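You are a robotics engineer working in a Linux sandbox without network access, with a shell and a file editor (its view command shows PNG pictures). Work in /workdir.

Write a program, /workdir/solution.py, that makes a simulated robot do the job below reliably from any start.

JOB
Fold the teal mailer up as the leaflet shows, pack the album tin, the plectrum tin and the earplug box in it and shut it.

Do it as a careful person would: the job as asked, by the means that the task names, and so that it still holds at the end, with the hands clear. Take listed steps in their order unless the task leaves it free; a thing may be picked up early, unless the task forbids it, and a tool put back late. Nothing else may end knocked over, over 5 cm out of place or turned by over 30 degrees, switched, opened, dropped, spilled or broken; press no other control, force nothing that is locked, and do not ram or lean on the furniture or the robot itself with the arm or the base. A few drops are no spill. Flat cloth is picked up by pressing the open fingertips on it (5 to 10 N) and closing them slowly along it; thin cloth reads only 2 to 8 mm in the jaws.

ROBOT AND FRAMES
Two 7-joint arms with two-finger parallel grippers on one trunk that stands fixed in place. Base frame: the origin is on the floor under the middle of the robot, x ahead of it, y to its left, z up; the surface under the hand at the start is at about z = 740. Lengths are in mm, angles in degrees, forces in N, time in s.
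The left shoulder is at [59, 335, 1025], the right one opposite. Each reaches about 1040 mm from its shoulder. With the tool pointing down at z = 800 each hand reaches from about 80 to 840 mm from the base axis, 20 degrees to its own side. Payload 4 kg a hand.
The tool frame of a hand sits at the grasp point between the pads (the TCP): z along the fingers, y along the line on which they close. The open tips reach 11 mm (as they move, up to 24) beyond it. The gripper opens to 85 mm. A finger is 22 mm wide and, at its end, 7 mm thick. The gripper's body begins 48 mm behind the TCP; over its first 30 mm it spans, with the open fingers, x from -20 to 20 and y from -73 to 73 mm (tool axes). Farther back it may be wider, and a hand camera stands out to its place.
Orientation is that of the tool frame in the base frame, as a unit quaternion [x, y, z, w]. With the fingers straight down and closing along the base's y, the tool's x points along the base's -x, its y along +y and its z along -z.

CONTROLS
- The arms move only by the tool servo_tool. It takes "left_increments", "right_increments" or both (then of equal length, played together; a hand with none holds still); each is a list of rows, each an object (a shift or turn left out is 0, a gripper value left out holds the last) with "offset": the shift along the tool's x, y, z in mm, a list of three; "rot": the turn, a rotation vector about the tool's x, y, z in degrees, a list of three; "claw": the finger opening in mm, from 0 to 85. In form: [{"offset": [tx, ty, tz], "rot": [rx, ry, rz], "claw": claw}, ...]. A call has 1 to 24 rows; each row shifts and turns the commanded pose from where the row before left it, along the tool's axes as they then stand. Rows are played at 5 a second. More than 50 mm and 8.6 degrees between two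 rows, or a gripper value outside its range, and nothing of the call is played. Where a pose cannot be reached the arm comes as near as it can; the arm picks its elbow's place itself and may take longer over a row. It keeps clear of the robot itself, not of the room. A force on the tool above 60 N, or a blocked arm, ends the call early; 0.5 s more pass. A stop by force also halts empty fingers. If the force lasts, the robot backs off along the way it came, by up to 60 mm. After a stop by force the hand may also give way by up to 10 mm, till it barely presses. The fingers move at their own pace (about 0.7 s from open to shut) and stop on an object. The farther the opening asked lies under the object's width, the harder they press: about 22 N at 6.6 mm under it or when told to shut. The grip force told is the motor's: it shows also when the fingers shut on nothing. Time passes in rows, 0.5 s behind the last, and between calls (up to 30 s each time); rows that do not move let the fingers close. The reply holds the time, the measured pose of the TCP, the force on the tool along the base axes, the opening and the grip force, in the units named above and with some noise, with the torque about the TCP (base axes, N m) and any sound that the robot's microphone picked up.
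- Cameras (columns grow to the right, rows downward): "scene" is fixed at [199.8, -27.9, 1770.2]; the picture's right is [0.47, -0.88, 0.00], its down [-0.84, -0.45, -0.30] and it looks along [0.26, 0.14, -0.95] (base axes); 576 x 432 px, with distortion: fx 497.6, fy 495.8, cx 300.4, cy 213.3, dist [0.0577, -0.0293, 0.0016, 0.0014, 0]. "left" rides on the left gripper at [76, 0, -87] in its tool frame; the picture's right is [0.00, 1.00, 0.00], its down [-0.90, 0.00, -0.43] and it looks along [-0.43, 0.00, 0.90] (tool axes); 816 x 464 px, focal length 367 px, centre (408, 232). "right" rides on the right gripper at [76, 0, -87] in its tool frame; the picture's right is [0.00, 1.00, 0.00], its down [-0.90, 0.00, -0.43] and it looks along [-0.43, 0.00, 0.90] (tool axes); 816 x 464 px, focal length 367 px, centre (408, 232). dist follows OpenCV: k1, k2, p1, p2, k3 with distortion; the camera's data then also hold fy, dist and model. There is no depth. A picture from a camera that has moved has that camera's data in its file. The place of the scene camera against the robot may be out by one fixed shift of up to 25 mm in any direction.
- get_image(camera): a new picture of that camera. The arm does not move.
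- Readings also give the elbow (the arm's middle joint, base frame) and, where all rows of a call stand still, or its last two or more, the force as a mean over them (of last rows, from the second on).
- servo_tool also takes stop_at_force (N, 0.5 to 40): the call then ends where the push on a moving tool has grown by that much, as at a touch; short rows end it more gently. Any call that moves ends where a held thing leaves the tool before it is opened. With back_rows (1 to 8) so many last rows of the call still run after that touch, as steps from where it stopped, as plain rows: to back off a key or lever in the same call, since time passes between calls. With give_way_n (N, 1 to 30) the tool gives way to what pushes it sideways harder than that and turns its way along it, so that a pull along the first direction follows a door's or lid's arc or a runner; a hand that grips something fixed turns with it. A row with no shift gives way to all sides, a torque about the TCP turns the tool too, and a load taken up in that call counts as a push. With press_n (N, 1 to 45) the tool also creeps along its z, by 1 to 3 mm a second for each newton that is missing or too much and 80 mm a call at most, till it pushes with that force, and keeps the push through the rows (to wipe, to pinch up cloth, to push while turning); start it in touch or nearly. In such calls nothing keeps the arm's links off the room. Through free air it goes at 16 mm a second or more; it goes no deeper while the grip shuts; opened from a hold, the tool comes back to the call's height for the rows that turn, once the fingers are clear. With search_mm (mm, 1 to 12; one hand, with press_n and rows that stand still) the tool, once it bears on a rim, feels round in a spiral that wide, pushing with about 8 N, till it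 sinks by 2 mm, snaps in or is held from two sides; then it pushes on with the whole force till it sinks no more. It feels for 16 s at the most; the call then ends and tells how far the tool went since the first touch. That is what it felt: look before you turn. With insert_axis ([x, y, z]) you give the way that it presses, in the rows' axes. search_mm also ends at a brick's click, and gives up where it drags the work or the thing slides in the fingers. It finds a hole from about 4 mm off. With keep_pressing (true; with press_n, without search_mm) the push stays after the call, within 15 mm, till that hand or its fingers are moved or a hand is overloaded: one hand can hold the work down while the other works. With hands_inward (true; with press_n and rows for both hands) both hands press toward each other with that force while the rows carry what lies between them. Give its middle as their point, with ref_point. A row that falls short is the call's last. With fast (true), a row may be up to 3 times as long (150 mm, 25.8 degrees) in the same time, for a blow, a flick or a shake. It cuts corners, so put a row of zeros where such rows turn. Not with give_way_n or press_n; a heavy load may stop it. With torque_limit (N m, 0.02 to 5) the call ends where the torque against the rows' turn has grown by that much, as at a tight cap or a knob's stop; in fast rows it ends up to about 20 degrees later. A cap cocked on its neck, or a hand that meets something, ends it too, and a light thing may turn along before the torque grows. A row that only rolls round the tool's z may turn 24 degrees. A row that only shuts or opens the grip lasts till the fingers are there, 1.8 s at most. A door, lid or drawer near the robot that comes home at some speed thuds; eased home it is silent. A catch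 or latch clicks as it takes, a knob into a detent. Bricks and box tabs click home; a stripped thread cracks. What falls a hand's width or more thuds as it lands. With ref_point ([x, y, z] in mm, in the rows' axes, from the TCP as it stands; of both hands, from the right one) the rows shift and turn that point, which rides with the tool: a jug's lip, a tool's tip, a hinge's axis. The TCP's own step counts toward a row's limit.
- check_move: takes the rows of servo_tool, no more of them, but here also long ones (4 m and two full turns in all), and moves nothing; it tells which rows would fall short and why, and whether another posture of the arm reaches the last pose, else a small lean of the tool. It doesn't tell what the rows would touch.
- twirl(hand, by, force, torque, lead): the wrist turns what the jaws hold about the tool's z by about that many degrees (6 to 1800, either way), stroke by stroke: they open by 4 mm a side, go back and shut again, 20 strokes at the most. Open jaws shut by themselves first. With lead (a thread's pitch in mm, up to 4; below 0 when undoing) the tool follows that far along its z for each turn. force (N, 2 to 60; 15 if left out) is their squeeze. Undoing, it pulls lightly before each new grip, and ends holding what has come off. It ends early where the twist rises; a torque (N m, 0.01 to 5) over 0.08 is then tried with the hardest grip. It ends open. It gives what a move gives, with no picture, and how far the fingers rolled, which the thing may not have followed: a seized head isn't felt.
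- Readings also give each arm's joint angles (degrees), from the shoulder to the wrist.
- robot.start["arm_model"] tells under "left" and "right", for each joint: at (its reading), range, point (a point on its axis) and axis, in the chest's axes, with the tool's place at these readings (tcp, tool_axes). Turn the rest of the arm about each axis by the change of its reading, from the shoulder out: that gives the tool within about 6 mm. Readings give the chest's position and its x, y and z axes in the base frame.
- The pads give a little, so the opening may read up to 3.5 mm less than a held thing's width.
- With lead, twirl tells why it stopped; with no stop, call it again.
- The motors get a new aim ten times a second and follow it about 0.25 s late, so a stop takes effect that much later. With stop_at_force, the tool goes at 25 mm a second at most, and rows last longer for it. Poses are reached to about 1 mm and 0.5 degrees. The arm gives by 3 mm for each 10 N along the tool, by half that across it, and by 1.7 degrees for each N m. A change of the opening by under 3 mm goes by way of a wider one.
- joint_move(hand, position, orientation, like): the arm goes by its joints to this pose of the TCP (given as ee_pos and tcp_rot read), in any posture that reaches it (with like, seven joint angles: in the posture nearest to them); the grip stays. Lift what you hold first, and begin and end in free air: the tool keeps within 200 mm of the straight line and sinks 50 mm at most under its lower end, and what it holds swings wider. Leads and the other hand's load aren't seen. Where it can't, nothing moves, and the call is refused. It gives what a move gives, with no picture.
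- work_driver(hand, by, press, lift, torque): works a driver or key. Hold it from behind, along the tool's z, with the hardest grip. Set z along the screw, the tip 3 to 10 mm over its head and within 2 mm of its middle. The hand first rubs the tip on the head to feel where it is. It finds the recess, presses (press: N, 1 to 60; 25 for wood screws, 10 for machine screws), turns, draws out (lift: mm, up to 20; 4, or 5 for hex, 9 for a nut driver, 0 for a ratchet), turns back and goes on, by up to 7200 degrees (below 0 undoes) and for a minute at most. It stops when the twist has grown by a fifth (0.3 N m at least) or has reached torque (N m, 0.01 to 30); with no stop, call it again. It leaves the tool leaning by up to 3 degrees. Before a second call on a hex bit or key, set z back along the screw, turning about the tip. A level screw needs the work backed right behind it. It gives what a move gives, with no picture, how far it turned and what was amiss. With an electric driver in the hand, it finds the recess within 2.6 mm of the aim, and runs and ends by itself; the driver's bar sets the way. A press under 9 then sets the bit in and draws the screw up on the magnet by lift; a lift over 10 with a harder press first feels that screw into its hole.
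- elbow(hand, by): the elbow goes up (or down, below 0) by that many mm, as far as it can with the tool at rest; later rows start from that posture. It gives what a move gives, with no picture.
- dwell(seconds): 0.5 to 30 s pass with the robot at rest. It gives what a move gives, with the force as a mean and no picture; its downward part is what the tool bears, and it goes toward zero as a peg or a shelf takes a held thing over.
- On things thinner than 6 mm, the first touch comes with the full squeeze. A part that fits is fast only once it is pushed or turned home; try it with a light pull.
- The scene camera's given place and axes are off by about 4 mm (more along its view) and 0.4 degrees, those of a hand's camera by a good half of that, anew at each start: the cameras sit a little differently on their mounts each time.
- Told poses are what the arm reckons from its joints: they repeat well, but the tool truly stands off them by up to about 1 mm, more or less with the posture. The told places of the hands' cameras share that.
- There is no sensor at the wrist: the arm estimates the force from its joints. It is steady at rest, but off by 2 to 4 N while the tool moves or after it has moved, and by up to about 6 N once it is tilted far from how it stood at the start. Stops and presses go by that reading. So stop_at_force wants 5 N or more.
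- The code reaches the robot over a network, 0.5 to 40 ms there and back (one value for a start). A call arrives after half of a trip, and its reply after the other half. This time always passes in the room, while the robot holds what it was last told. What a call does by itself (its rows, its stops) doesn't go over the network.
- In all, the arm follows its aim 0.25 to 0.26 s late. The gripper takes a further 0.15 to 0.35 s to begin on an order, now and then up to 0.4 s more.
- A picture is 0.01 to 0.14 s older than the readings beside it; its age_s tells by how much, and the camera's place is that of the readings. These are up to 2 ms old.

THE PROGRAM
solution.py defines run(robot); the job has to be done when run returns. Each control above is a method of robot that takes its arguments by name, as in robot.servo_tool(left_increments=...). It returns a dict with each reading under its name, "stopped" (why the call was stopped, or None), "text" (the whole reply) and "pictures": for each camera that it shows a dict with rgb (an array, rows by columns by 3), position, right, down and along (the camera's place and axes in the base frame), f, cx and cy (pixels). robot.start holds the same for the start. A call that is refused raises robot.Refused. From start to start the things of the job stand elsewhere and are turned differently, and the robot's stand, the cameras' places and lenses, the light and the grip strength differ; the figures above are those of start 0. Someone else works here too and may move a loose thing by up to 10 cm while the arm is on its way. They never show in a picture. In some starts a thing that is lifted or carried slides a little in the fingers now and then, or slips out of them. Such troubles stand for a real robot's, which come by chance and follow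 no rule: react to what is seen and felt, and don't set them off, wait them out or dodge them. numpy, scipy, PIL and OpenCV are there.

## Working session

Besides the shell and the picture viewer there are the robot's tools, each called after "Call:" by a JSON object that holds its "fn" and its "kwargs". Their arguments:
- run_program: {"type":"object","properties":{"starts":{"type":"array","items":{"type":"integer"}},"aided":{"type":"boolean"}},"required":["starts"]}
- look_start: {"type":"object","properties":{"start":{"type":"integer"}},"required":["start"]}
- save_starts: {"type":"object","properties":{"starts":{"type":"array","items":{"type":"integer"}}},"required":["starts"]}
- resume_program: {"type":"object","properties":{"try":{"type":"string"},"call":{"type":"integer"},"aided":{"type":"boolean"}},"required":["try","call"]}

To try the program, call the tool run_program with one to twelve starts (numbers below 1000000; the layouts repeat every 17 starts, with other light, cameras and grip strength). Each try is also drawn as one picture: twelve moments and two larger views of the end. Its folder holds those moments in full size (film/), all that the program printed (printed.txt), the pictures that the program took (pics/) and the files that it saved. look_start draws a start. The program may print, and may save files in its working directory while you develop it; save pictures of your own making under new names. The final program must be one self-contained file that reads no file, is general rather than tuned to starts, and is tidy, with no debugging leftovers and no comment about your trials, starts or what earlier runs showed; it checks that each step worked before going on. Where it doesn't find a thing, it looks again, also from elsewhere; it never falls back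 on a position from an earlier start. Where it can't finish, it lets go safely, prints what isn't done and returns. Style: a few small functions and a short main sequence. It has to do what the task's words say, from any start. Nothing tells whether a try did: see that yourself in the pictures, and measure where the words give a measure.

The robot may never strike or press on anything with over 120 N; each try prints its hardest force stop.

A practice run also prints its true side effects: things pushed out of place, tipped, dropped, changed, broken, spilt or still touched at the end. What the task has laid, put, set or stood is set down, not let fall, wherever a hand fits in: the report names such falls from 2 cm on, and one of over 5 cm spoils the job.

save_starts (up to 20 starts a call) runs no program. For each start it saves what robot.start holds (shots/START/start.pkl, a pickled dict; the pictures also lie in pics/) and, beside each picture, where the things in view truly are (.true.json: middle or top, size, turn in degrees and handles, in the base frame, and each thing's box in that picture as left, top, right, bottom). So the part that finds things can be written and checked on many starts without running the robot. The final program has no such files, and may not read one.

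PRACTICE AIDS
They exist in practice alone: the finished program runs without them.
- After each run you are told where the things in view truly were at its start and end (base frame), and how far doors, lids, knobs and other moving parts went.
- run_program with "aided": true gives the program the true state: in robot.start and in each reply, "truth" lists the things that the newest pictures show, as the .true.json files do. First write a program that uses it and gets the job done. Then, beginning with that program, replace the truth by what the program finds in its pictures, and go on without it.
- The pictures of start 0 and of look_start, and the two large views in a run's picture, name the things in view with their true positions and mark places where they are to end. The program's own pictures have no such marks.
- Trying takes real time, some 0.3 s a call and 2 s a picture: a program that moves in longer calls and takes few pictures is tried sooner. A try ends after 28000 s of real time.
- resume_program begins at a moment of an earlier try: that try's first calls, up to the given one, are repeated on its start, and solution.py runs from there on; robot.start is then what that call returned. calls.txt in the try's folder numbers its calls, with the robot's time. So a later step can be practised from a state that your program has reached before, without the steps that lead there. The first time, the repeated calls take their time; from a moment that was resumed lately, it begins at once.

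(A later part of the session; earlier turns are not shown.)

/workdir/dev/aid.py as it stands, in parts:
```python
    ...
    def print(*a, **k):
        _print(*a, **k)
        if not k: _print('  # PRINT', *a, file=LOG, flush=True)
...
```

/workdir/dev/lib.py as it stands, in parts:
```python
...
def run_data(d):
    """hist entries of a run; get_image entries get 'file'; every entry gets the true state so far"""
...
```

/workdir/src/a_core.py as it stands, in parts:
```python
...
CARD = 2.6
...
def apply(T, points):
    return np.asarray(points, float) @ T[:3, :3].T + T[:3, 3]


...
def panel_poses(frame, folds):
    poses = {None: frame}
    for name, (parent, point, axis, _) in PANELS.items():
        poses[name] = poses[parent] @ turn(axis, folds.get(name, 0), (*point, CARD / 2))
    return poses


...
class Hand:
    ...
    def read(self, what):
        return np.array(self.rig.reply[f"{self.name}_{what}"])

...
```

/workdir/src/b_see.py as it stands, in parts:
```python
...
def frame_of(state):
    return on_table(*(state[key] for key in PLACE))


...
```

```bash
cd /workdir && cp -r src old/src058 && grep -n "left the tool\|thud" runs/058_*/log.txt | grep -v "fold_\|raise_\|roll\|draw_back" | cut -c1-250 | head -14; echo; grep -n "earplug" runs/058_start1008/log.txt | tail -3 | cut -c1-200; n=$(grep -n "spot_item earplug" runs/058_start1008/log.txt | tail -1 | cut -d: -f1); sed -n "$n,+12p" runs/058_start1008/log.txt | cut -c1-230; grep -h "# spot_item" runs/058_*/log.txt | awk '{print $3,$8}' | sort -k2 -n | head -6 | tr '\n' ';'; grep -h "# table" runs/058_*/log.txt | awk '{printf "%s %s; ",$3,$4}'; grep -h "# met" runs/058_*/log.txt | awk '{print $3}' | sort -n | head -8 | tr '\n' ' '
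```

```text
runs/058_start1130/log.txt:168:234 517s lay_inside L [1.2 4.3 94.9] e [1.1 0.5 -0.0] w 29.5 F [-1.4 1.3 0.7] ple [527.0 114.0 8.0] !heard: thud !stopped in row 14 (left hand): the held thing left the tool; the commanded pose is now the measured one
runs/058_start1146/log.txt:162:233 564s pick L [-415.2 -121.2 72.9] e [-1.2 0.5 0.5] w 43.2 F [0.2 -0.6 -0.3] alb [358.0 412.0 8.0] !stopped in row 4 (left hand): the held thing left the tool; the commanded pose is now the measured one

6:  # spot_item earplug box first 0.79 best 0.91 [404.7 -174.3] err [-0.3 0.7 -0.0]
20:  # spot_item earplug box first 0.81 best 0.88 [404.6 -172.9] err [-0.4 2.1 -0.0]
170:  # spot_item earplug box first 0.78 best 0.89 [685.0 -252.0] err [0.0 1.0 0.0]
  # spot_item earplug box first 0.78 best 0.89 [685.0 -252.0] err [0.0 1.0 0.0]
249 590s pick R [360.1 187.0 32.1] e [0.3 1.2 1.2] w 68.0 F [2.6 -2.2 -0.3]
251 591s pick R [360.3 187.4 8.3] e [0.5 1.3 1.0] w 61.9 F [1.6 -2.3 1.6]
252 594s pick R [360.3 187.8 5.6] e [0.4 1.1 2.1] w 41.2 F [0.6 -1.4 2.3]
253 595s pick R [361.0 187.8 75.6] e [1.1 1.1 2.1] w 41.2 F [0.5 -1.7 -0.3] ear [685.0 -253.0 78.0]
254 598s lay_inside R [1.5 3.4 94.8] e [0.8 0.7 -0.6] w 41.2 F [3.6 -2.3 -0.4] ear [489.0 99.0 97.0]
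256 600s put R [1.0 3.0 95.2] e [0.3 0.3 -0.2] w 41.2 F [1.2 -1.2 -0.6]
257 603s put R [1.5 3.5 40.6] e [0.9 0.8 3.6] w 41.2 F [4.2 -1.1 1.9] ear [489.0 99.0 43.0] !stopped in row 2 (right hand): the force on the tool changed by as much as was asked; the commanded pose now lies on the row's line, as f
258 605s put R [1.7 3.3 119.2] e [0.3 -0.0 -0.3] w 50.4 F [1.4 -1.2 -1.5]
259 607s seen_inside R [-0.6 -18.9 159.0] e [0.3 0.4 -0.4] w 85.1 F [2.5 -3.7 0.7]
  # met 0.89 place [487.1 100.5 -88.3] front:86 back:87 err [0.7 -0.5 -0.0]
264 617s hold_side R [79.8 -19.6 47.6] e [-0.6 -0.2 8.8] w 9.5 F [3.5 -4.4 16.5]
  # met 0.89 place [487.3 99.5 -88.1] front:86 back:88 err [0.6 -1.5 0.1]
plectrum 0.58;plectrum 0.58;album 0.68;album 0.70;album 0.74;plectrum 0.75;362.0 -446.0; 210.0 -402.0; 314.0 -298.0; 262.0 -398.0; 214.0 -398.0; 262.0 -398.0; 210.0 -398.0; 362.0 -446.0; 362.0 -450.0; 262.0 -398.0; 262.0 -398.0; 262.0 -298.0; 0.52 0.53 0.55 0.55 0.55 0.56 0.56 0.57 
```

```bash
cd /workdir && sed -n '183,230p' runs/058_start1008/log.txt | sed 's/ e \[[^]]*\]//g' | cut -c1-200; cat src/f_shut.py | sed -n '/^def on_lid/,$p'
```

```text
268 624s crease_flap L [-37.3 111.1 205.1] w 2.9 F [1.7 -1.6 -5.2] lid=-19
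269 629s crease_flap L [-36.9 36.5 173.1] w 3.2 F [-0.0 -0.8 -1.5] flap=104 lid=-7
271 636s crease_flap L [-171.9 44.4 199.7] w 50.0 F [0.8 -0.9 -2.9] BOX [487.4 101.3 -88.4 0.0]
  # met 0.87 place [488.4 100.3 -88.1] flap:57 lid:-8 front:86 back:88 err [0.6 -1.1 0.3] back+1.2 flap-46.5
276 648s fold_wing L [-31.6 53.8 108.6] w 17.6 F [1.7 -1.8 -3.6] Lwing=162 lid=-5
278 656s fold_wing L [-153.5 56.3 108.2] w 70.0 F [0.5 -1.7 -4.0] BOX [486.7 102.5 -87.5 0.0] Lwing=94
279 658s draw_back R [79.4 -65.8 172.0] w 50.4 F [2.5 -0.9 0.1] flap=56
  # met 0.85 place [487.1 102.0 -87.7] Lwing:95 front:86 back:89 err [0.7 -0.6 -0.1] back+1.1
283 671s hold_side L [-79.3 -19.3 46.7] w 9.5 F [-3.2 -1.2 21.5]
  # met 0.88 place [487.7 103.4 -87.8] front:86 back:89 err [0.9 1.0 -0.4] back+1.3
287 680s fold_wing R [31.1 52.1 108.1] w 16.7 F [-0.2 -0.4 0.2] Rwing=162
288 685s fold_wing lid=-4
289 687s fold_wing R [154.5 53.7 108.4] w 70.0 F [-1.8 0.7 -2.1] Rwing=94
290 690s draw_back L [-80.3 -65.4 170.3] w 49.7 F [-1.4 1.9 -2.8] BOX [485.8 101.2 -88.4 0.0]
  # met 0.87 place [486.6 101.2 -88.6] Rwing:96 front:86 back:91 err [0.6 -0.1 -0.0] back+1.9
294 698s pin_ridge R [76.4 -8.4 84.5] w 50.0 F [0.5 -1.6 18.0]
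  # met 0.90 place [486.8 100.1 -88.7] front:86 back:90 err [0.6 -1.3 -0.1]
298 707s shut_lid L [-148.4 0.8 273.0] w 66.1 F [0.4 0.2 -2.5]
299 708s shut_lid L [-148.3 0.3 273.1] w 66.1 F [1.0 -0.6 -3.1]
300 709s tuck_flap L [1.8 68.2 211.2] w 66.1 F [1.4 0.7 -2.4]
301 718s tuck_flap L [1.0 -19.8 92.3] w 50.8 F [-1.5 0.4 3.3] flap=109 lid=63
302 720s tuck_flap L [1.3 -34.6 88.6] w 77.6 F [0.3 3.7 0.0] flap=103 lid=68 ple [492.0 102.0 27.0] ear [463.0 99.0 46.0]
303 721s shut_lid L [1.7 -37.0 71.3] w 78.5 F [-1.6 1.7 8.9] lid=90 flap=89 alb [496.0 102.0 11.0] ple [500.0 102.0 27.0] ear [445.0 98.0 36.0]
305 731s shut_lid L [1.5 -39.8 96.7] w 76.9 F [0.7 1.2 -3.1]
306 735s shut_lid L [-148.3 0.5 265.5] w 76.9 F [2.0 0.7 -1.1] back=91
307 737s lift_off R [88.0 -8.4 143.9] w 84.8 F [-0.7 -0.1 -0.9]
  # met 0.80 place [487.3 102.6 -88.1] lid:95 flap:97 front:88 back:92 err [1.0 1.3 0.2] back+1.2 front+2.5 flap+7.6
  # PRINT The mailer is folded, packed and shut.
def on_lid(lid, lean=0):
    return tips(apply(lid_pose(lid)[0], (0, 229.5 - 48, 0)), attitude(0, 0, -lean), 76, y=-38)


def tuck_flap(box, hand):
    """Keep the flap bent under while the lid goes down, so that it passes inside the front wall. Tells whether it did."""
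    def behind_flap(angle, lean, up=0):
        att = attitude(0, 0, -lean - max(box.lid, 0) / 2)
        return tips(apply(lid_pose(box.lid, angle)[1], (0, 229.5 + 44, 0)) + up * Z, att, 66, y=33)

    hand.go(box.frame, [behind_flap(box["flap"] - 15, 0, up) for up in (45, 0)])
    way = [behind_flap(angle, lean) for angle, lean in ((70, -4), (90, -8), (106, -12))]
    lids = (-20, 20, 40, 50, 60, 66, 72)
    stages = ((108, 44, 16), (112, 44, 22), (115, 44, 30), (116, 42, 35), (116, 38, 41), (115, 31, 45), (111, 22, 48))
    for lid in (box.lid, box.lid, *(lid for lid in (0, *lids[1:]) if lid > box.lid)):
        way.append(over_corner(lid, *(np.interp(lid, lids, values) for values in zip(*stages))))
    return not hand.go(box.frame, way + [on_lid(73, 4)] * 2, step=10, stop_at_force=18)


def shut_lid(box, table):
    hand, holder = box.rig.left, box.rig.right
    pin_ridge(holder, box.frame)
    box.look(hand)
    hand.go(box.frame, [(shift(150, 0, 290) @ attitude(camera), 66) for camera in (120, 10)])
    if box.lid >= 70:
        hand.go(box.frame, [(shift(0, 0, 40) @ on_lid(70)[0], 76)])
    if box.lid >= 70 or tuck_flap(box, hand):
        hand.go(box.frame, [on_lid(lid) for lid in (82, 88, 97)], step=10, stop_at_force=18)
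        box.rig.wait(8)
    box.rig.play({hand: [(shift(0, 0, z) @ hand.aim, 76) for z in (4, 10, 30)]}, step=15)
    hand.go(box.frame, [(shift(x, 0, 280) @ attitude(camera), 76) for x, camera in ((0, 0), (150, 120))])
    lift_off(holder)
    box.look(holder, {"lid": 91, "flap": 88}, {"lid": 70, "flap": 106}, {"lid": 28, "flap": 67})
    check(box.lid > 84 and box["flap"] > 80, "the lid does not stay shut")
```

```bash
cd /workdir && grep -c "" /dev/null; grep " tuck_flap \| shut_lid " runs/04[2-7]_*/log.txt runs/058_*/log.txt | grep " ear \[" | sed 's/ [LR] \[.*F \[[^]]*\]//' | cut -c6-190 | head -20; cat > /tmp/q.py <<'E'
exec(open('/workdir/dev/lib.py').read())
for d in sorted(glob.glob('runs/058_*')):
    H=run_data(d[5:]); h=[h for h in H if h['where'][0]=='tuck_flap'][1]; t=h['true']
    tip=apply(panel_poses(np.eye(4),t)['flap'],(0,293.5,CARD)); e=apply(np.linalg.inv(frame_of(t)),h['items']['earplug box'][:3,3])
    print(d[14:],'back %.0f lid %.0f flap %.0f'%(t['back'],t['lid'],t['flap']),'tip',tip[1:].round(),'ear y %.0f'%e[1],'hand',apply(np.linalg.inv(frame_of(t)),h['reply']['left_ee_pos']).round())
E
python3 /tmp/q.py; sed -n '/^def over_corner/,/^$/p' src/f_shut.py
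```

```text
0
046_start104/log.txt:296 675s shut_lid ear [486.0 5.0 43.0]
058_start1008/log.txt:302 720s tuck_flap flap=103 lid=68 ple [492.0 102.0 27.0] ear [463.0 99.0 46.0]
058_start1008/log.txt:303 721s shut_lid lid=90 flap=89 alb [496.0 102.0 11.0] ple [500.0 102.0 27.0] ear [445.0 98.0 36.0]
1002 back 91 lid 62 flap 115 tip [-41.  55.] ear y 1 hand [  1. -27. 112.]
1006 back 90 lid 60 flap 118 tip [-37.  61.] ear y 5 hand [  1. -26. 113.]
1008 back 89 lid 63 flap 109 tip [-45.  58.] ear y 3 hand [  1. -26. 112.]
1029 back 90 lid 58 flap 114 tip [-41.  64.] ear y 5 hand [  1. -29. 117.]
1040 back 89 lid 65 flap 112 tip [-42.  54.] ear y 4 hand [ -1. -28. 113.]
1063 back 89 lid 58 flap 116 tip [-39.  65.] ear y 4 hand [  3. -27. 118.]
1074 back 90 lid 63 flap 112 tip [-44.  55.] ear y 3 hand [  1. -29. 113.]
1121 back 89 lid 59 flap 114 tip [-41.  64.] ear y 7 hand [ -0. -29. 116.]
1130 back 89 lid 64 flap 114 tip [-40.  55.] ear y 2 hand [  2. -27. 113.]
1131 back 91 lid 64 flap 114 tip [-41.  53.] ear y 4 hand [  2. -28. 112.]
1146 back 89 lid 60 flap 113 tip [-42.  63.] ear y 5 hand [  2. -29. 117.]
218 back 90 lid 65 flap 113 tip [-42.  52.] ear y 5 hand [  3. -28. 112.]
def over_corner(lid, flap, on_flap, on_lid):
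    """One fingertip on the outside of the flap and the other behind the lid, each so far from the crease between them."""
    lid_T, flap_T = lid_pose(lid, flap)
    front = apply(flap_T, (0, 229.5 + on_flap, 0))
    _, back, up = apply(lid_T, (0, 229.5 - on_lid, 0)) - front
    claw = np.hypot(back, up)
    return tips(front, attitude(0, 0, -np.degrees(np.arctan2(up, back))), claw, y=claw / 2)
```

```bash
cd /workdir && ls src && cat src/*.py > solution.py && python3 -c "import ast;ast.parse(open('solution.py').read());print('ok')" && wc -l solution.py && grep -n -i -E "truth|\blog\(|open\(|imwrite|\.save|pickle|start [0-9]|trial|debug" solution.py; diff -r src old/src058 && echo same; head -60 solution.py
```

```text
a_core.py
b_see.py
c_know.py
d_fold.py
e_pack.py
f_shut.py
g_main.py
ok
1246 solution.py
295:        self.tone = np.log((rgb + 15) / (np.median(rgb[1::3, 1::3][self.gain < 0], axis=0) + 15))
398:        trial = {**state, key: state[key] + way * step}
399:        if (key in PLACE or -45 < trial[key] < 115) and (score := merit(views, trial)) > best + 3 + step / 2:
400:            best, state = score, trial
same
"""Fold the teal mailer, pack the three things in it and shut it.

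Most poses are given in the mailer's frame: the origin lies on the table under the middle of its
floor, X runs to the right side wall, Y to the back wall and lid, Z up. Moves are written for the
right hand and mirrored for the left one. Lengths are in mm, angles in degrees.
"""
import contextlib
import itertools
import re

import cv2
import numpy as np
from scipy.spatial import ConvexHull
from scipy.spatial.distance import cdist
from scipy.spatial.transform import Rotation

X, Y, Z = np.eye(3)
TABLE = 740.0
CARD = 2.6


class Failed(Exception):
    """A step did not work."""


def check(good, trouble):
    if not good:
        raise Failed(trouble)


# ---------------------------------------------------------------- geometry

def shift(*v):
    T = np.eye(4)
    T[:3, 3] = np.hstack(v)
    return T


def turn(axis, deg, about=(0, 0, 0)):
    T = np.eye(4)
    T[:3, :3] = cv2.Rodrigues(np.radians(deg) * np.asarray(axis, float))[0]
    T[:3, 3] = about - T[:3, :3] @ about
    return T


def apply(T, points):
    return np.asarray(points, float) @ T[:3, :3].T + T[:3, 3]


def heading(T):
    return np.degrees(np.arctan2(T[1, 0], T[0, 0]))


def wrap(deg, period=360):
    return (deg + period / 2) % period - period / 2


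def unit(vectors):
    return vectors / (np.linalg.norm(vectors, axis=-1, keepdims=True) + 1e-9)
```

Call:
{"fn": "run_program", "kwargs": {"starts": [300,301,302,303,304,305,306,307,308,309,310,311]}}

```text
start 300: the program ran to its end; ended at 689 s after 304 calls; force stops 0; side effects: none; picture: runs/059_start300/film.png
truly, at the start (base frame, mm): teal mailer middle [379.0, 177.0, 741.0], turned -118.0 degrees; album tin middle [390.0, 452.0, 748.0], turned -56.0 degrees; teal mailer inside top [382.0, 175.0, 743.0], turned -118.0 degrees; plectrum tin middle [652.0, 350.0, 748.0], turned 98.0 degrees; earplug box middle [446.0, -239.0, 748.0], turned 86.0 degrees; teal mailer right back ear middle [407.0, 44.0, 741.0], turned to 0.0 degrees (shut 90.0, open 0.0); teal mailer right outer wall middle [322.0, 72.0, 741.0], turned to -0.0 degrees (shut 90.0, open 0.0); teal mailer right wall top middle [304.0, 38.0, 741.0], turned to 0.0 degrees (shut 90.0, open 0.0); teal mailer right inner wall middle [285.0, 5.0, 741.0], turned to 0.0 degrees (shut 90.0, open 0.0); teal mailer right lid wing middle [488.0, 6.0, 741.0], turned to 0.0 degrees (shut 90.0, open 0.0); teal mailer back wall middle [458.0, 134.0, 741.0], turned to -0.0 degrees (shut 90.0, open 0.0); teal mailer right front ear middle [252.0, 128.0, 741.0], turned to -0.0 degrees (shut 90.0, open 0.0); teal mailer lid middle [535.0, 93.0, 741.0], turned to -0.0 degrees (shut 90.0, open 0.0); teal mailer front wall middle [300.0, 219.0, 741.0], turned to 0.0 degrees (shut 90.0, open 0.0); teal mailer left back ear middle [506.0, 226.0, 741.0], turned to 0.0 degrees (shut 90.0, open 0.0); teal mailer tuck flap middle [609.0, 52.0, 741.0], turned to -0.0 degrees (shut 90.0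, open 0.0)
truly, at the end (base frame, mm): teal mailer middle [485.0, 98.0, 741.0], turned -89.0 degrees; album tin middle [489.0, 100.0, 751.0], turned -179.0 degrees; earplug box middle [487.0, 97.0, 783.0], turned -180.0 degrees; teal mailer right wall top middle [486.0, 18.0, 812.0], turned to 92.4 degrees (shut 90.0, open 0.0); teal mailer right outer wall middle [486.0, 15.0, 777.0], turned to 89.6 degrees (shut 90.0, open 0.0); teal mailer left wall top middle [484.0, 179.0, 812.0], turned to 92.8 degrees (shut 90.0, open 0.0); teal mailer right front ear middle [456.0, 18.0, 776.0], turned to 89.5 degrees (shut 90.0, open 0.0); teal mailer right inner wall middle [486.0, 22.0, 777.0], turned to 87.0 degrees (shut 90.0, open 0.0); teal mailer right lid wing middle [489.0, 28.0, 784.0], turned to 94.0 degrees (shut 90.0, open 0.0); teal mailer left lid wing middle [487.0, 170.0, 784.0], turned to 92.0 degrees (shut 90.0, open 0.0); teal mailer left outer wall middle [484.0, 182.0, 777.0], turned to 89.6 degrees (shut 90.0, open 0.0); teal mailer left inner wall middle [484.0, 175.0, 777.0], turned to 86.6 degrees (shut 90.0, open 0.0); teal mailer lid middle [486.0, 98.0, 810.0], turned to 92.0 degrees (shut 90.0, open 0.0); key switch middle [487.0, -395.0, 754.0], turned -90.0 degrees; key switch middle [437.0, -395.0, 754.0], turned -90.0 degrees; teal mailer back wall middle [539.0, 99.0, 777.0], turned to 90.5 degrees (shut 90.0, open 0.0)
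truly, parts that move: teal mailer right back ear turns from 90 (shut) to 0 (open) degrees: 0 at the start, -31.8 to 151.6 on the way, 89.5 at the end; teal mailer right outer wall turns from 90 (shut) to 0 (open) degrees: -0 at the start, -0.6 to 90.3 on the way, 89.6 at the end; teal mailer right wall top turns from 90 (shut) to 0 (open) degrees: 0 at the start, -0.1 to 97.5 on the way, 92.4 at the end; teal mailer right inner wall turns from 90 (shut) to 0 (open) degrees: 0 at the start, 0 to 109.4 on the way, 87 at the end; teal mailer right lid wing turns from 90 (shut) to 0 (open) degrees: 0 at the start, -1.7 to 161.8 on the way, 94 at the end; teal mailer back wall turns from 90 (shut) to 0 (open) degrees: -0 at the start, -0 to 90.6 on the way, 90.5 at the end; teal mailer right front ear turns from 90 (shut) to 0 (open) degrees: -0 at the start, -31.5 to 144.3 on the way, 89.5 at the end; teal mailer lid turns from 90 (shut) to 0 (open) degrees: -0 at the start, -55.1 to 92.2 on the way, 92 at the end
The mailer is folded, packed and shut.

start 301: the program ran to its end; ended at 740 s after 328 calls; force stops 0; side effects: none; picture: runs/059_start301/film.png
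truly, at the start (base frame, mm): teal mailer middle [502.0, 85.0, 741.0], turned -129.0 degrees; album tin middle [459.0, 318.0, 748.0], turned 70.0 degrees; teal mailer inside top [505.0, 82.0, 743.0], turned -129.0 degrees; plectrum tin middle [696.0, 325.0, 748.0], turned -9.0 degrees; earplug box middle [663.0, -265.0, 748.0], turned 101.0 degrees; teal mailer right inner wall middle [378.0, -67.0, 741.0], turned to 0.0 degrees (shut 90.0, open 0.0); teal mailer right wall top middle [402.0, -38.0, 741.0], turned to 0.0 degrees (shut 90.0, open 0.0); teal mailer right back ear middle [505.0, -52.0, 741.0], turned to 0.0 degrees (shut 90.0, open 0.0); teal mailer right outer wall middle [427.0, -8.0, 741.0], turned to -0.0 degrees (shut 90.0, open 0.0); teal mailer right lid wing middle [577.0, -103.0, 741.0], turned to 0.0 degrees (shut 90.0, open 0.0); teal mailer left front ear middle [500.0, 221.0, 741.0], turned to -0.0 degrees (shut 90.0, open 0.0); teal mailer left inner wall middle [626.0, 236.0, 741.0], turned to 0.0 degrees (shut 90.0, open 0.0); teal mailer left wall top middle [602.0, 207.0, 741.0], turned to 0.0 degrees (shut 90.0, open 0.0); teal mailer left outer wall middle [577.0, 177.0, 741.0], turned to -0.0 degrees (shut 90.0, open 0.0); teal mailer right front ear middle [368.0, 60.0, 741.0], turned to -0.0 degrees (shut 90.0, open 0.0); teal mailer back wall middle [572.0, 28.0, 741.0], turned to -0.0 degrees (shut 90.0, open 0.0)
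truly, at the end (base frame, mm): teal mailer middle [481.0, -60.0, 741.0], turned -91.0 degrees; album tin middle [484.0, -61.0, 751.0], turned 0.0 degrees; earplug box middle [483.0, -63.0, 783.0], turned 180.0 degrees; teal mailer right wall top middle [480.0, -141.0, 813.0], turned to 88.1 degrees (shut 90.0, open 0.0); teal mailer right outer wall middle [480.0, -144.0, 777.0], turned to 89.6 degrees (shut 90.0, open 0.0); teal mailer right inner wall middle [480.0, -137.0, 778.0], turned to 91.3 degrees (shut 90.0, open 0.0); teal mailer right front ear middle [450.0, -140.0, 776.0], turned to 89.5 degrees (shut 90.0, open 0.0); teal mailer right lid wing middle [482.0, -132.0, 784.0], turned to 91.7 degrees (shut 90.0, open 0.0); teal mailer left wall top middle [481.0, 20.0, 812.0], turned to 92.4 degrees (shut 90.0, open 0.0); teal mailer left lid wing middle [483.0, 10.0, 784.0], turned to 92.9 degrees (shut 90.0, open 0.0); teal mailer left outer wall middle [481.0, 23.0, 777.0], turned to 89.6 degrees (shut 90.0, open 0.0); teal mailer left inner wall middle [481.0, 16.0, 777.0], turned to 87.0 degrees (shut 90.0, open 0.0); pink knob middle [622.0, -485.0, 748.0], turned 90.0 degrees; teal mailer lid middle [481.0, -60.0, 810.0], turned to 91.3 degrees (shut 90.0, open 0.0); teal mailer back wall middle [534.0, -61.0, 777.0], turned to 91.1 degrees (shut 90.0, open 0.0); teal mailer tuck flap middle [429.0, -60.0, 776.0], turned to 88.3 degrees (shut 90.0, open 0.0)
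truly, parts that move: teal mailer right inner wall turns from 90 (shut) to 0 (open) degrees: 0 at the start, 0 to 109.4 on the way, 91.3 at the end; teal mailer right wall top turns from 90 (shut) to 0 (open) degrees: 0 at the start, -0.1 to 94.6 on the way, 88.1 at the end; teal mailer right back ear turns from 90 (shut) to 0 (open) degrees: 0 at the start, -34.5 to 152.9 on the way, 89.5 at the end; teal mailer right outer wall turns from 90 (shut) to 0 (open) degrees: -0 at the start, -0 to 90.4 on the way, 89.6 at the end; teal mailer right lid wing turns from 90 (shut) to 0 (open) degrees: 0 at the start, -1.5 to 159.2 on the way, 91.7 at the end; teal mailer left front ear turns from 90 (shut) to 0 (open) degrees: -0 at the start, -27.8 to 148.1 on the way, 89.5 at the end; teal mailer left inner wall turns from 90 (shut) to 0 (open) degrees: 0 at the start, 0 to 109.7 on the way, 87 at the end; teal mailer left wall top turns from 90 (shut) to 0 (open) degrees: 0 at the start, -1 to 99.1 on the way, 92.4 at the end
Could not pack the album tin: the album tin did not get into the mailer.
The mailer is folded, packed and shut.

start 302: the program ran to its end; ended at 700 s after 322 calls; force stops 0; side effects: none; picture: runs/059_start302/film.png
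truly, at the start (base frame, mm): teal mailer middle [473.0, 48.0, 741.0], turned -88.0 degrees; album tin middle [436.0, 395.0, 748.0], turned 75.0 degrees; teal mailer inside top [477.0, 48.0, 743.0], turned -88.0 degrees; plectrum tin middle [600.0, 241.0, 748.0], turned -81.0 degrees; earplug box middle [405.0, -233.0, 748.0], turned -56.0 degrees; teal mailer right outer wall middle [476.0, -71.0, 741.0], turned to -0.0 degrees (shut 90.0, open 0.0); teal mailer right wall top middle [478.0, -110.0, 741.0], turned to 0.0 degrees (shut 90.0, open 0.0); teal mailer right front ear middle [388.0, -58.0, 741.0], turned to -0.0 degrees (shut 90.0, open 0.0); teal mailer right inner wall middle [479.0, -148.0, 741.0], turned to 0.0 degrees (shut 90.0, open 0.0); teal mailer right back ear middle [564.0, -53.0, 741.0], turned to 0.0 degrees (shut 90.0, open 0.0); teal mailer front wall middle [384.0, 46.0, 741.0], turned to 0.0 degrees (shut 90.0, open 0.0); teal mailer left inner wall middle [468.0, 244.0, 741.0], turned to 0.0 degrees (shut 90.0, open 0.0); teal mailer left wall top middle [469.0, 206.0, 741.0], turned to 0.0 degrees (shut 90.0, open 0.0); teal mailer back wall middle [563.0, 51.0, 741.0], turned to -0.0 degrees (shut 90.0, open 0.0); teal mailer left outer wall middle [470.0, 167.0, 741.0], turned to -0.0 degrees (shut 90.0, open 0.0); teal mailer right lid wing middle [653.0, -45.0, 741.0], turned to 0.0 degrees (shut 90.0, open 0.0)
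truly, at the end (base frame, mm): teal mailer middle [488.0, 56.0, 741.0], turned -89.0 degrees; album tin middle [490.0, 57.0, 751.0], turned 1.0 degrees; earplug box middle [491.0, 57.0, 783.0], turned 1.0 degrees; teal mailer right wall top middle [490.0, -24.0, 813.0], turned to 86.8 degrees (shut 90.0, open 0.0); teal mailer right outer wall middle [490.0, -28.0, 777.0], turned to 89.6 degrees (shut 90.0, open 0.0); teal mailer right front ear middle [459.0, -25.0, 776.0], turned to 89.5 degrees (shut 90.0, open 0.0); teal mailer right inner wall middle [490.0, -20.0, 778.0], turned to 92.6 degrees (shut 90.0, open 0.0); teal mailer right lid wing middle [491.0, -14.0, 784.0], turned to 93.5 degrees (shut 90.0, open 0.0); teal mailer left wall top middle [486.0, 136.0, 812.0], turned to 92.6 degrees (shut 90.0, open 0.0); teal mailer left lid wing middle [488.0, 127.0, 784.0], turned to 91.9 degrees (shut 90.0, open 0.0); teal mailer left outer wall middle [486.0, 139.0, 777.0], turned to 89.6 degrees (shut 90.0, open 0.0); teal mailer left inner wall middle [486.0, 132.0, 777.0], turned to 86.8 degrees (shut 90.0, open 0.0); teal mailer lid middle [488.0, 56.0, 810.0], turned to 91.4 degrees (shut 90.0, open 0.0); teal mailer tuck flap middle [437.0, 55.0, 776.0], turned to 88.2 degrees (shut 90.0, open 0.0); teal mailer front wall middle [434.0, 55.0, 777.0], turned to 89.3 degrees (shut 90.0, open 0.0); teal mailer back wall middle [541.0, 57.0, 777.0], turned to 91.0 degrees (shut 90.0, open 0.0)
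truly, parts that move: teal mailer right outer wall turns from 90 (shut) to 0 (open) degrees: -0 at the start, -0.5 to 90.4 on the way, 89.6 at the end; teal mailer right wall top turns from 90 (shut) to 0 (open) degrees: 0 at the start, -0.1 to 93.6 on the way, 86.8 at the end; teal mailer right front ear turns from 90 (shut) to 0 (open) degrees: -0 at the start, -36.8 to 142.7 on the way, 89.5 at the end; teal mailer right inner wall turns from 90 (shut) to 0 (open) degrees: 0 at the start, 0 to 103.6 on the way, 92.6 at the end; teal mailer right back ear turns from 90 (shut) to 0 (open) degrees: 0 at the start, -39.9 to 152.3 on the way, 89.5 at the end; teal mailer front wall turns from 90 (shut) to 0 (open) degrees: 0 at the start, 0 to 151.1 on the way, 89.3 at the end; teal mailer left inner wall turns from 90 (shut) to 0 (open) degrees: 0 at the start, 0 to 109.1 on the way, 86.8 at the end; teal mailer left wall top turns from 90 (shut) to 0 (open) degrees: 0 at the start, -1 to 98.3 on the way, 92.6 at the end
The mailer is folded, packed and shut.

start 303: the program ran to its end; ended at 670 s after 289 calls; force stops 0; side effects: none; picture: runs/059_start303/film.png
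truly, at the start (base frame, mm): teal mailer middle [419.0, 101.0, 741.0], turned -69.0 degrees; album tin middle [312.0, 439.0, 748.0], turned -102.0 degrees; teal mailer inside top [422.0, 103.0, 743.0], turned -69.0 degrees; plectrum tin middle [548.0, 483.0, 748.0], turned -34.0 degrees; earplug box middle [374.0, -169.0, 748.0], turned -41.0 degrees; teal mailer right front ear middle [374.0, -27.0, 741.0], turned to -0.0 degrees (shut 90.0, open 0.0); teal mailer right outer wall middle [461.0, -10.0, 741.0], turned to -0.0 degrees (shut 90.0, open 0.0); teal mailer front wall middle [335.0, 69.0, 741.0], turned to 0.0 degrees (shut 90.0, open 0.0); teal mailer right wall top middle [475.0, -46.0, 741.0], turned to 0.0 degrees (shut 90.0, open 0.0); teal mailer right inner wall middle [489.0, -82.0, 741.0], turned to 0.0 degrees (shut 90.0, open 0.0); teal mailer left lid wing middle [549.0, 257.0, 741.0], turned to 0.0 degrees (shut 90.0, open 0.0); teal mailer right back ear middle [538.0, 36.0, 741.0], turned to 0.0 degrees (shut 90.0, open 0.0); teal mailer back wall middle [502.0, 133.0, 741.0], turned to -0.0 degrees (shut 90.0, open 0.0); teal mailer left back ear middle [464.0, 230.0, 741.0], turned to 0.0 degrees (shut 90.0, open 0.0); teal mailer left front ear middle [299.0, 167.0, 741.0], turned to -0.0 degrees (shut 90.0, open 0.0); teal mailer left inner wall middle [348.0, 284.0, 741.0], turned to 0.0 degrees (shut 90.0, open 0.0)
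truly, at the end (base frame, mm): teal mailer middle [486.0, 101.0, 741.0], turned -88.0 degrees; album tin middle [488.0, 100.0, 751.0], turned -179.0 degrees; earplug box middle [491.0, 100.0, 783.0], turned 2.0 degrees; teal mailer right wall top middle [489.0, 21.0, 813.0], turned to 88.0 degrees (shut 90.0, open 0.0); teal mailer right outer wall middle [489.0, 17.0, 777.0], turned to 89.6 degrees (shut 90.0, open 0.0); teal mailer right front ear middle [456.0, 20.0, 777.0], turned to 89.4 degrees (shut 90.0, open 0.0); teal mailer right inner wall middle [489.0, 25.0, 778.0], turned to 91.4 degrees (shut 90.0, open 0.0); teal mailer left wall top middle [484.0, 181.0, 812.0], turned to 92.1 degrees (shut 90.0, open 0.0); teal mailer right lid wing middle [492.0, 30.0, 784.0], turned to 92.7 degrees (shut 90.0, open 0.0); teal mailer left lid wing middle [488.0, 171.0, 784.0], turned to 93.7 degrees (shut 90.0, open 0.0); teal mailer left outer wall middle [484.0, 184.0, 777.0], turned to 89.6 degrees (shut 90.0, open 0.0); teal mailer left inner wall middle [484.0, 177.0, 777.0], turned to 87.3 degrees (shut 90.0, open 0.0); teal mailer left front ear middle [451.0, 180.0, 777.0], turned to 89.5 degrees (shut 90.0, open 0.0); teal mailer lid middle [488.0, 101.0, 810.0], turned to 92.7 degrees (shut 90.0, open 0.0); key switch middle [487.0, -395.0, 754.0], turned -90.0 degrees; key switch middle [437.0, -395.0, 754.0], turned -90.0 degrees
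truly, parts that move: teal mailer right front ear turns from 90 (shut) to 0 (open) degrees: -0 at the start, -28 to 144.1 on the way, 89.4 at the end; teal mailer right outer wall turns from 90 (shut) to 0 (open) degrees: -0 at the start, -0 to 90.4 on the way, 89.6 at the end; teal mailer front wall turns from 90 (shut) to 0 (open) degrees: 0 at the start, 0 to 148.8 on the way, 85.4 at the end; teal mailer right wall top turns from 90 (shut) to 0 (open) degrees: 0 at the start, -0.1 to 96.1 on the way, 88 at the end; teal mailer right inner wall turns from 90 (shut) to 0 (open) degrees: 0 at the start, 0 to 109.4 on the way, 91.4 at the end; teal mailer left lid wing turns from 90 (shut) to 0 (open) degrees: 0 at the start, 0 to 161.5 on the way, 93.7 at the end; teal mailer right back ear turns from 90 (shut) to 0 (open) degrees: 0 at the start, -27.8 to 156.4 on the way, 89.5 at the end; teal mailer back wall turns from 90 (shut) to 0 (open) degrees: -0 at the start, -0 to 89.7 on the way, 89.7 at the end
The mailer is folded, packed and shut.

start 304: the program ran to its end; ended at 669 s after 303 calls; force stops 0; side effects: none; picture: runs/059_start304/film.png
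truly, at the start (base frame, mm): teal mailer middle [357.0, 23.0, 741.0], turned -118.0 degrees; album tin middle [610.0, 170.0, 748.0], turned -85.0 degrees; teal mailer inside top [361.0, 21.0, 743.0], turned -118.0 degrees; plectrum tin middle [311.0, 308.0, 748.0], turned 51.0 degrees; earplug box middle [395.0, -360.0, 748.0], turned 48.0 degrees; teal mailer left inner wall middle [450.0, 196.0, 741.0], turned to 0.0 degrees (shut 90.0, open 0.0); teal mailer left wall top middle [432.0, 162.0, 741.0], turned to 0.0 degrees (shut 90.0, open 0.0); teal mailer right lid wing middle [467.0, -147.0, 741.0], turned to 0.0 degrees (shut 90.0, open 0.0); teal mailer left outer wall middle [414.0, 128.0, 741.0], turned to -0.0 degrees (shut 90.0, open 0.0); teal mailer tuck flap middle [588.0, -100.0, 741.0], turned to -0.0 degrees (shut 90.0, open 0.0); teal mailer lid middle [514.0, -61.0, 741.0], turned to -0.0 degrees (shut 90.0, open 0.0); teal mailer left back ear middle [484.0, 73.0, 741.0], turned to 0.0 degrees (shut 90.0, open 0.0); teal mailer right back ear middle [386.0, -110.0, 741.0], turned to 0.0 degrees (shut 90.0, open 0.0); teal mailer left front ear middle [329.0, 156.0, 741.0], turned to -0.0 degrees (shut 90.0, open 0.0); teal mailer back wall middle [437.0, -19.0, 741.0], turned to -0.0 degrees (shut 90.0, open 0.0); teal mailer left lid wing middle [560.0, 26.0, 741.0], turned to 0.0 degrees (shut 90.0, open 0.0)
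truly, at the end (base frame, mm): teal mailer middle [488.0, 3.0, 741.0], turned -89.0 degrees; album tin middle [493.0, 3.0, 751.0], turned -179.0 degrees; earplug box middle [491.0, 3.0, 783.0], turned -178.0 degrees; teal mailer right wall top middle [490.0, -77.0, 812.0], turned to 91.0 degrees (shut 90.0, open 0.0); teal mailer right outer wall middle [490.0, -81.0, 777.0], turned to 89.6 degrees (shut 90.0, open 0.0); teal mailer right front ear middle [460.0, -78.0, 776.0], turned to 89.5 degrees (shut 90.0, open 0.0); teal mailer right inner wall middle [490.0, -73.0, 777.0], turned to 88.4 degrees (shut 90.0, open 0.0); teal mailer right lid wing middle [492.0, -68.0, 784.0], turned to 93.2 degrees (shut 90.0, open 0.0); teal mailer left wall top middle [486.0, 83.0, 812.0], turned to 92.4 degrees (shut 90.0, open 0.0); teal mailer left lid wing middle [488.0, 74.0, 784.0], turned to 93.0 degrees (shut 90.0, open 0.0); teal mailer left outer wall middle [486.0, 86.0, 777.0], turned to 89.6 degrees (shut 90.0, open 0.0); teal mailer left inner wall middle [486.0, 79.0, 777.0], turned to 87.0 degrees (shut 90.0, open 0.0); teal mailer lid middle [488.0, 3.0, 810.0], turned to 91.3 degrees (shut 90.0, open 0.0); teal mailer tuck flap middle [437.0, 2.0, 776.0], turned to 88.3 degrees (shut 90.0, open 0.0); teal mailer front wall middle [434.0, 2.0, 777.0], turned to 89.2 degrees (shut 90.0, open 0.0); teal mailer back wall middle [541.0, 4.0, 777.0], turned to 91.0 degrees (shut 90.0, open 0.0)
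truly, parts that move: teal mailer left inner wall turns from 90 (shut) to 0 (open) degrees: 0 at the start, 0 to 105.8 on the way, 87 at the end; teal mailer left wall top turns from 90 (shut) to 0 (open) degrees: 0 at the start, -1 to 99.1 on the way, 92.4 at the end; teal mailer right lid wing turns from 90 (shut) to 0 (open) degrees: 0 at the start, -2.2 to 160.3 on the way, 93.2 at the end; teal mailer left outer wall turns from 90 (shut) to 0 (open) degrees: -0 at the start, -1.3 to 90.3 on the way, 89.6 at the end; teal mailer tuck flap turns from 90 (shut) to 0 (open) degrees: -0 at the start, -0.2 to 118.6 on the way, 88.3 at the end; teal mailer lid turns from 90 (shut) to 0 (open) degrees: -0 at the start, -53.7 to 91.5 on the way, 91.3 at the end; teal mailer left back ear turns from 90 (shut) to 0 (open) degrees: 0 at the start, -29.9 to 153.3 on the way, 89.5 at the end; teal mailer right back ear turns from 90 (shut) to 0 (open) degrees: 0 at the start, -29.9 to 154 on the way, 89.5 at the end
The mailer is folded, packed and shut.

start 305: the program ran to its end; ended at 809 s after 359 calls; force stops 0; side effects: none; picture: runs/059_start305/film.png
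truly, at the start (base frame, mm): teal mailer middle [573.0, -48.0, 741.0], turned -132.0 degrees; album tin middle [450.0, 226.0, 748.0], turned -22.0 degrees; teal mailer inside top [576.0, -51.0, 743.0], turned -132.0 degrees; plectrum tin middle [824.0, 260.0, 748.0], turned -117.0 degrees; earplug box middle [601.0, -357.0, 748.0], turned 41.0 degrees; teal mailer left front ear middle [578.0, 88.0, 741.0], turned to -0.0 degrees (shut 90.0, open 0.0); teal mailer right inner wall middle [441.0, -193.0, 741.0], turned to 0.0 degrees (shut 90.0, open 0.0); teal mailer right wall top middle [467.0, -165.0, 741.0], turned to 0.0 degrees (shut 90.0, open 0.0); teal mailer right outer wall middle [493.0, -136.0, 741.0], turned to -0.0 degrees (shut 90.0, open 0.0); teal mailer left inner wall middle [705.0, 97.0, 741.0], turned to 0.0 degrees (shut 90.0, open 0.0); teal mailer right front ear middle [438.0, -65.0, 741.0], turned to -0.0 degrees (shut 90.0, open 0.0); teal mailer left wall top middle [680.0, 68.0, 741.0], turned to 0.0 degrees (shut 90.0, open 0.0); teal mailer right back ear middle [568.0, -184.0, 741.0], turned to 0.0 degrees (shut 90.0, open 0.0); teal mailer left outer wall middle [653.0, 40.0, 741.0], turned to -0.0 degrees (shut 90.0, open 0.0); teal mailer front wall middle [507.0, 12.0, 741.0], turned to 0.0 degrees (shut 90.0, open 0.0); teal mailer right lid wing middle [638.0, -240.0, 741.0], turned to 0.0 degrees (shut 90.0, open 0.0)
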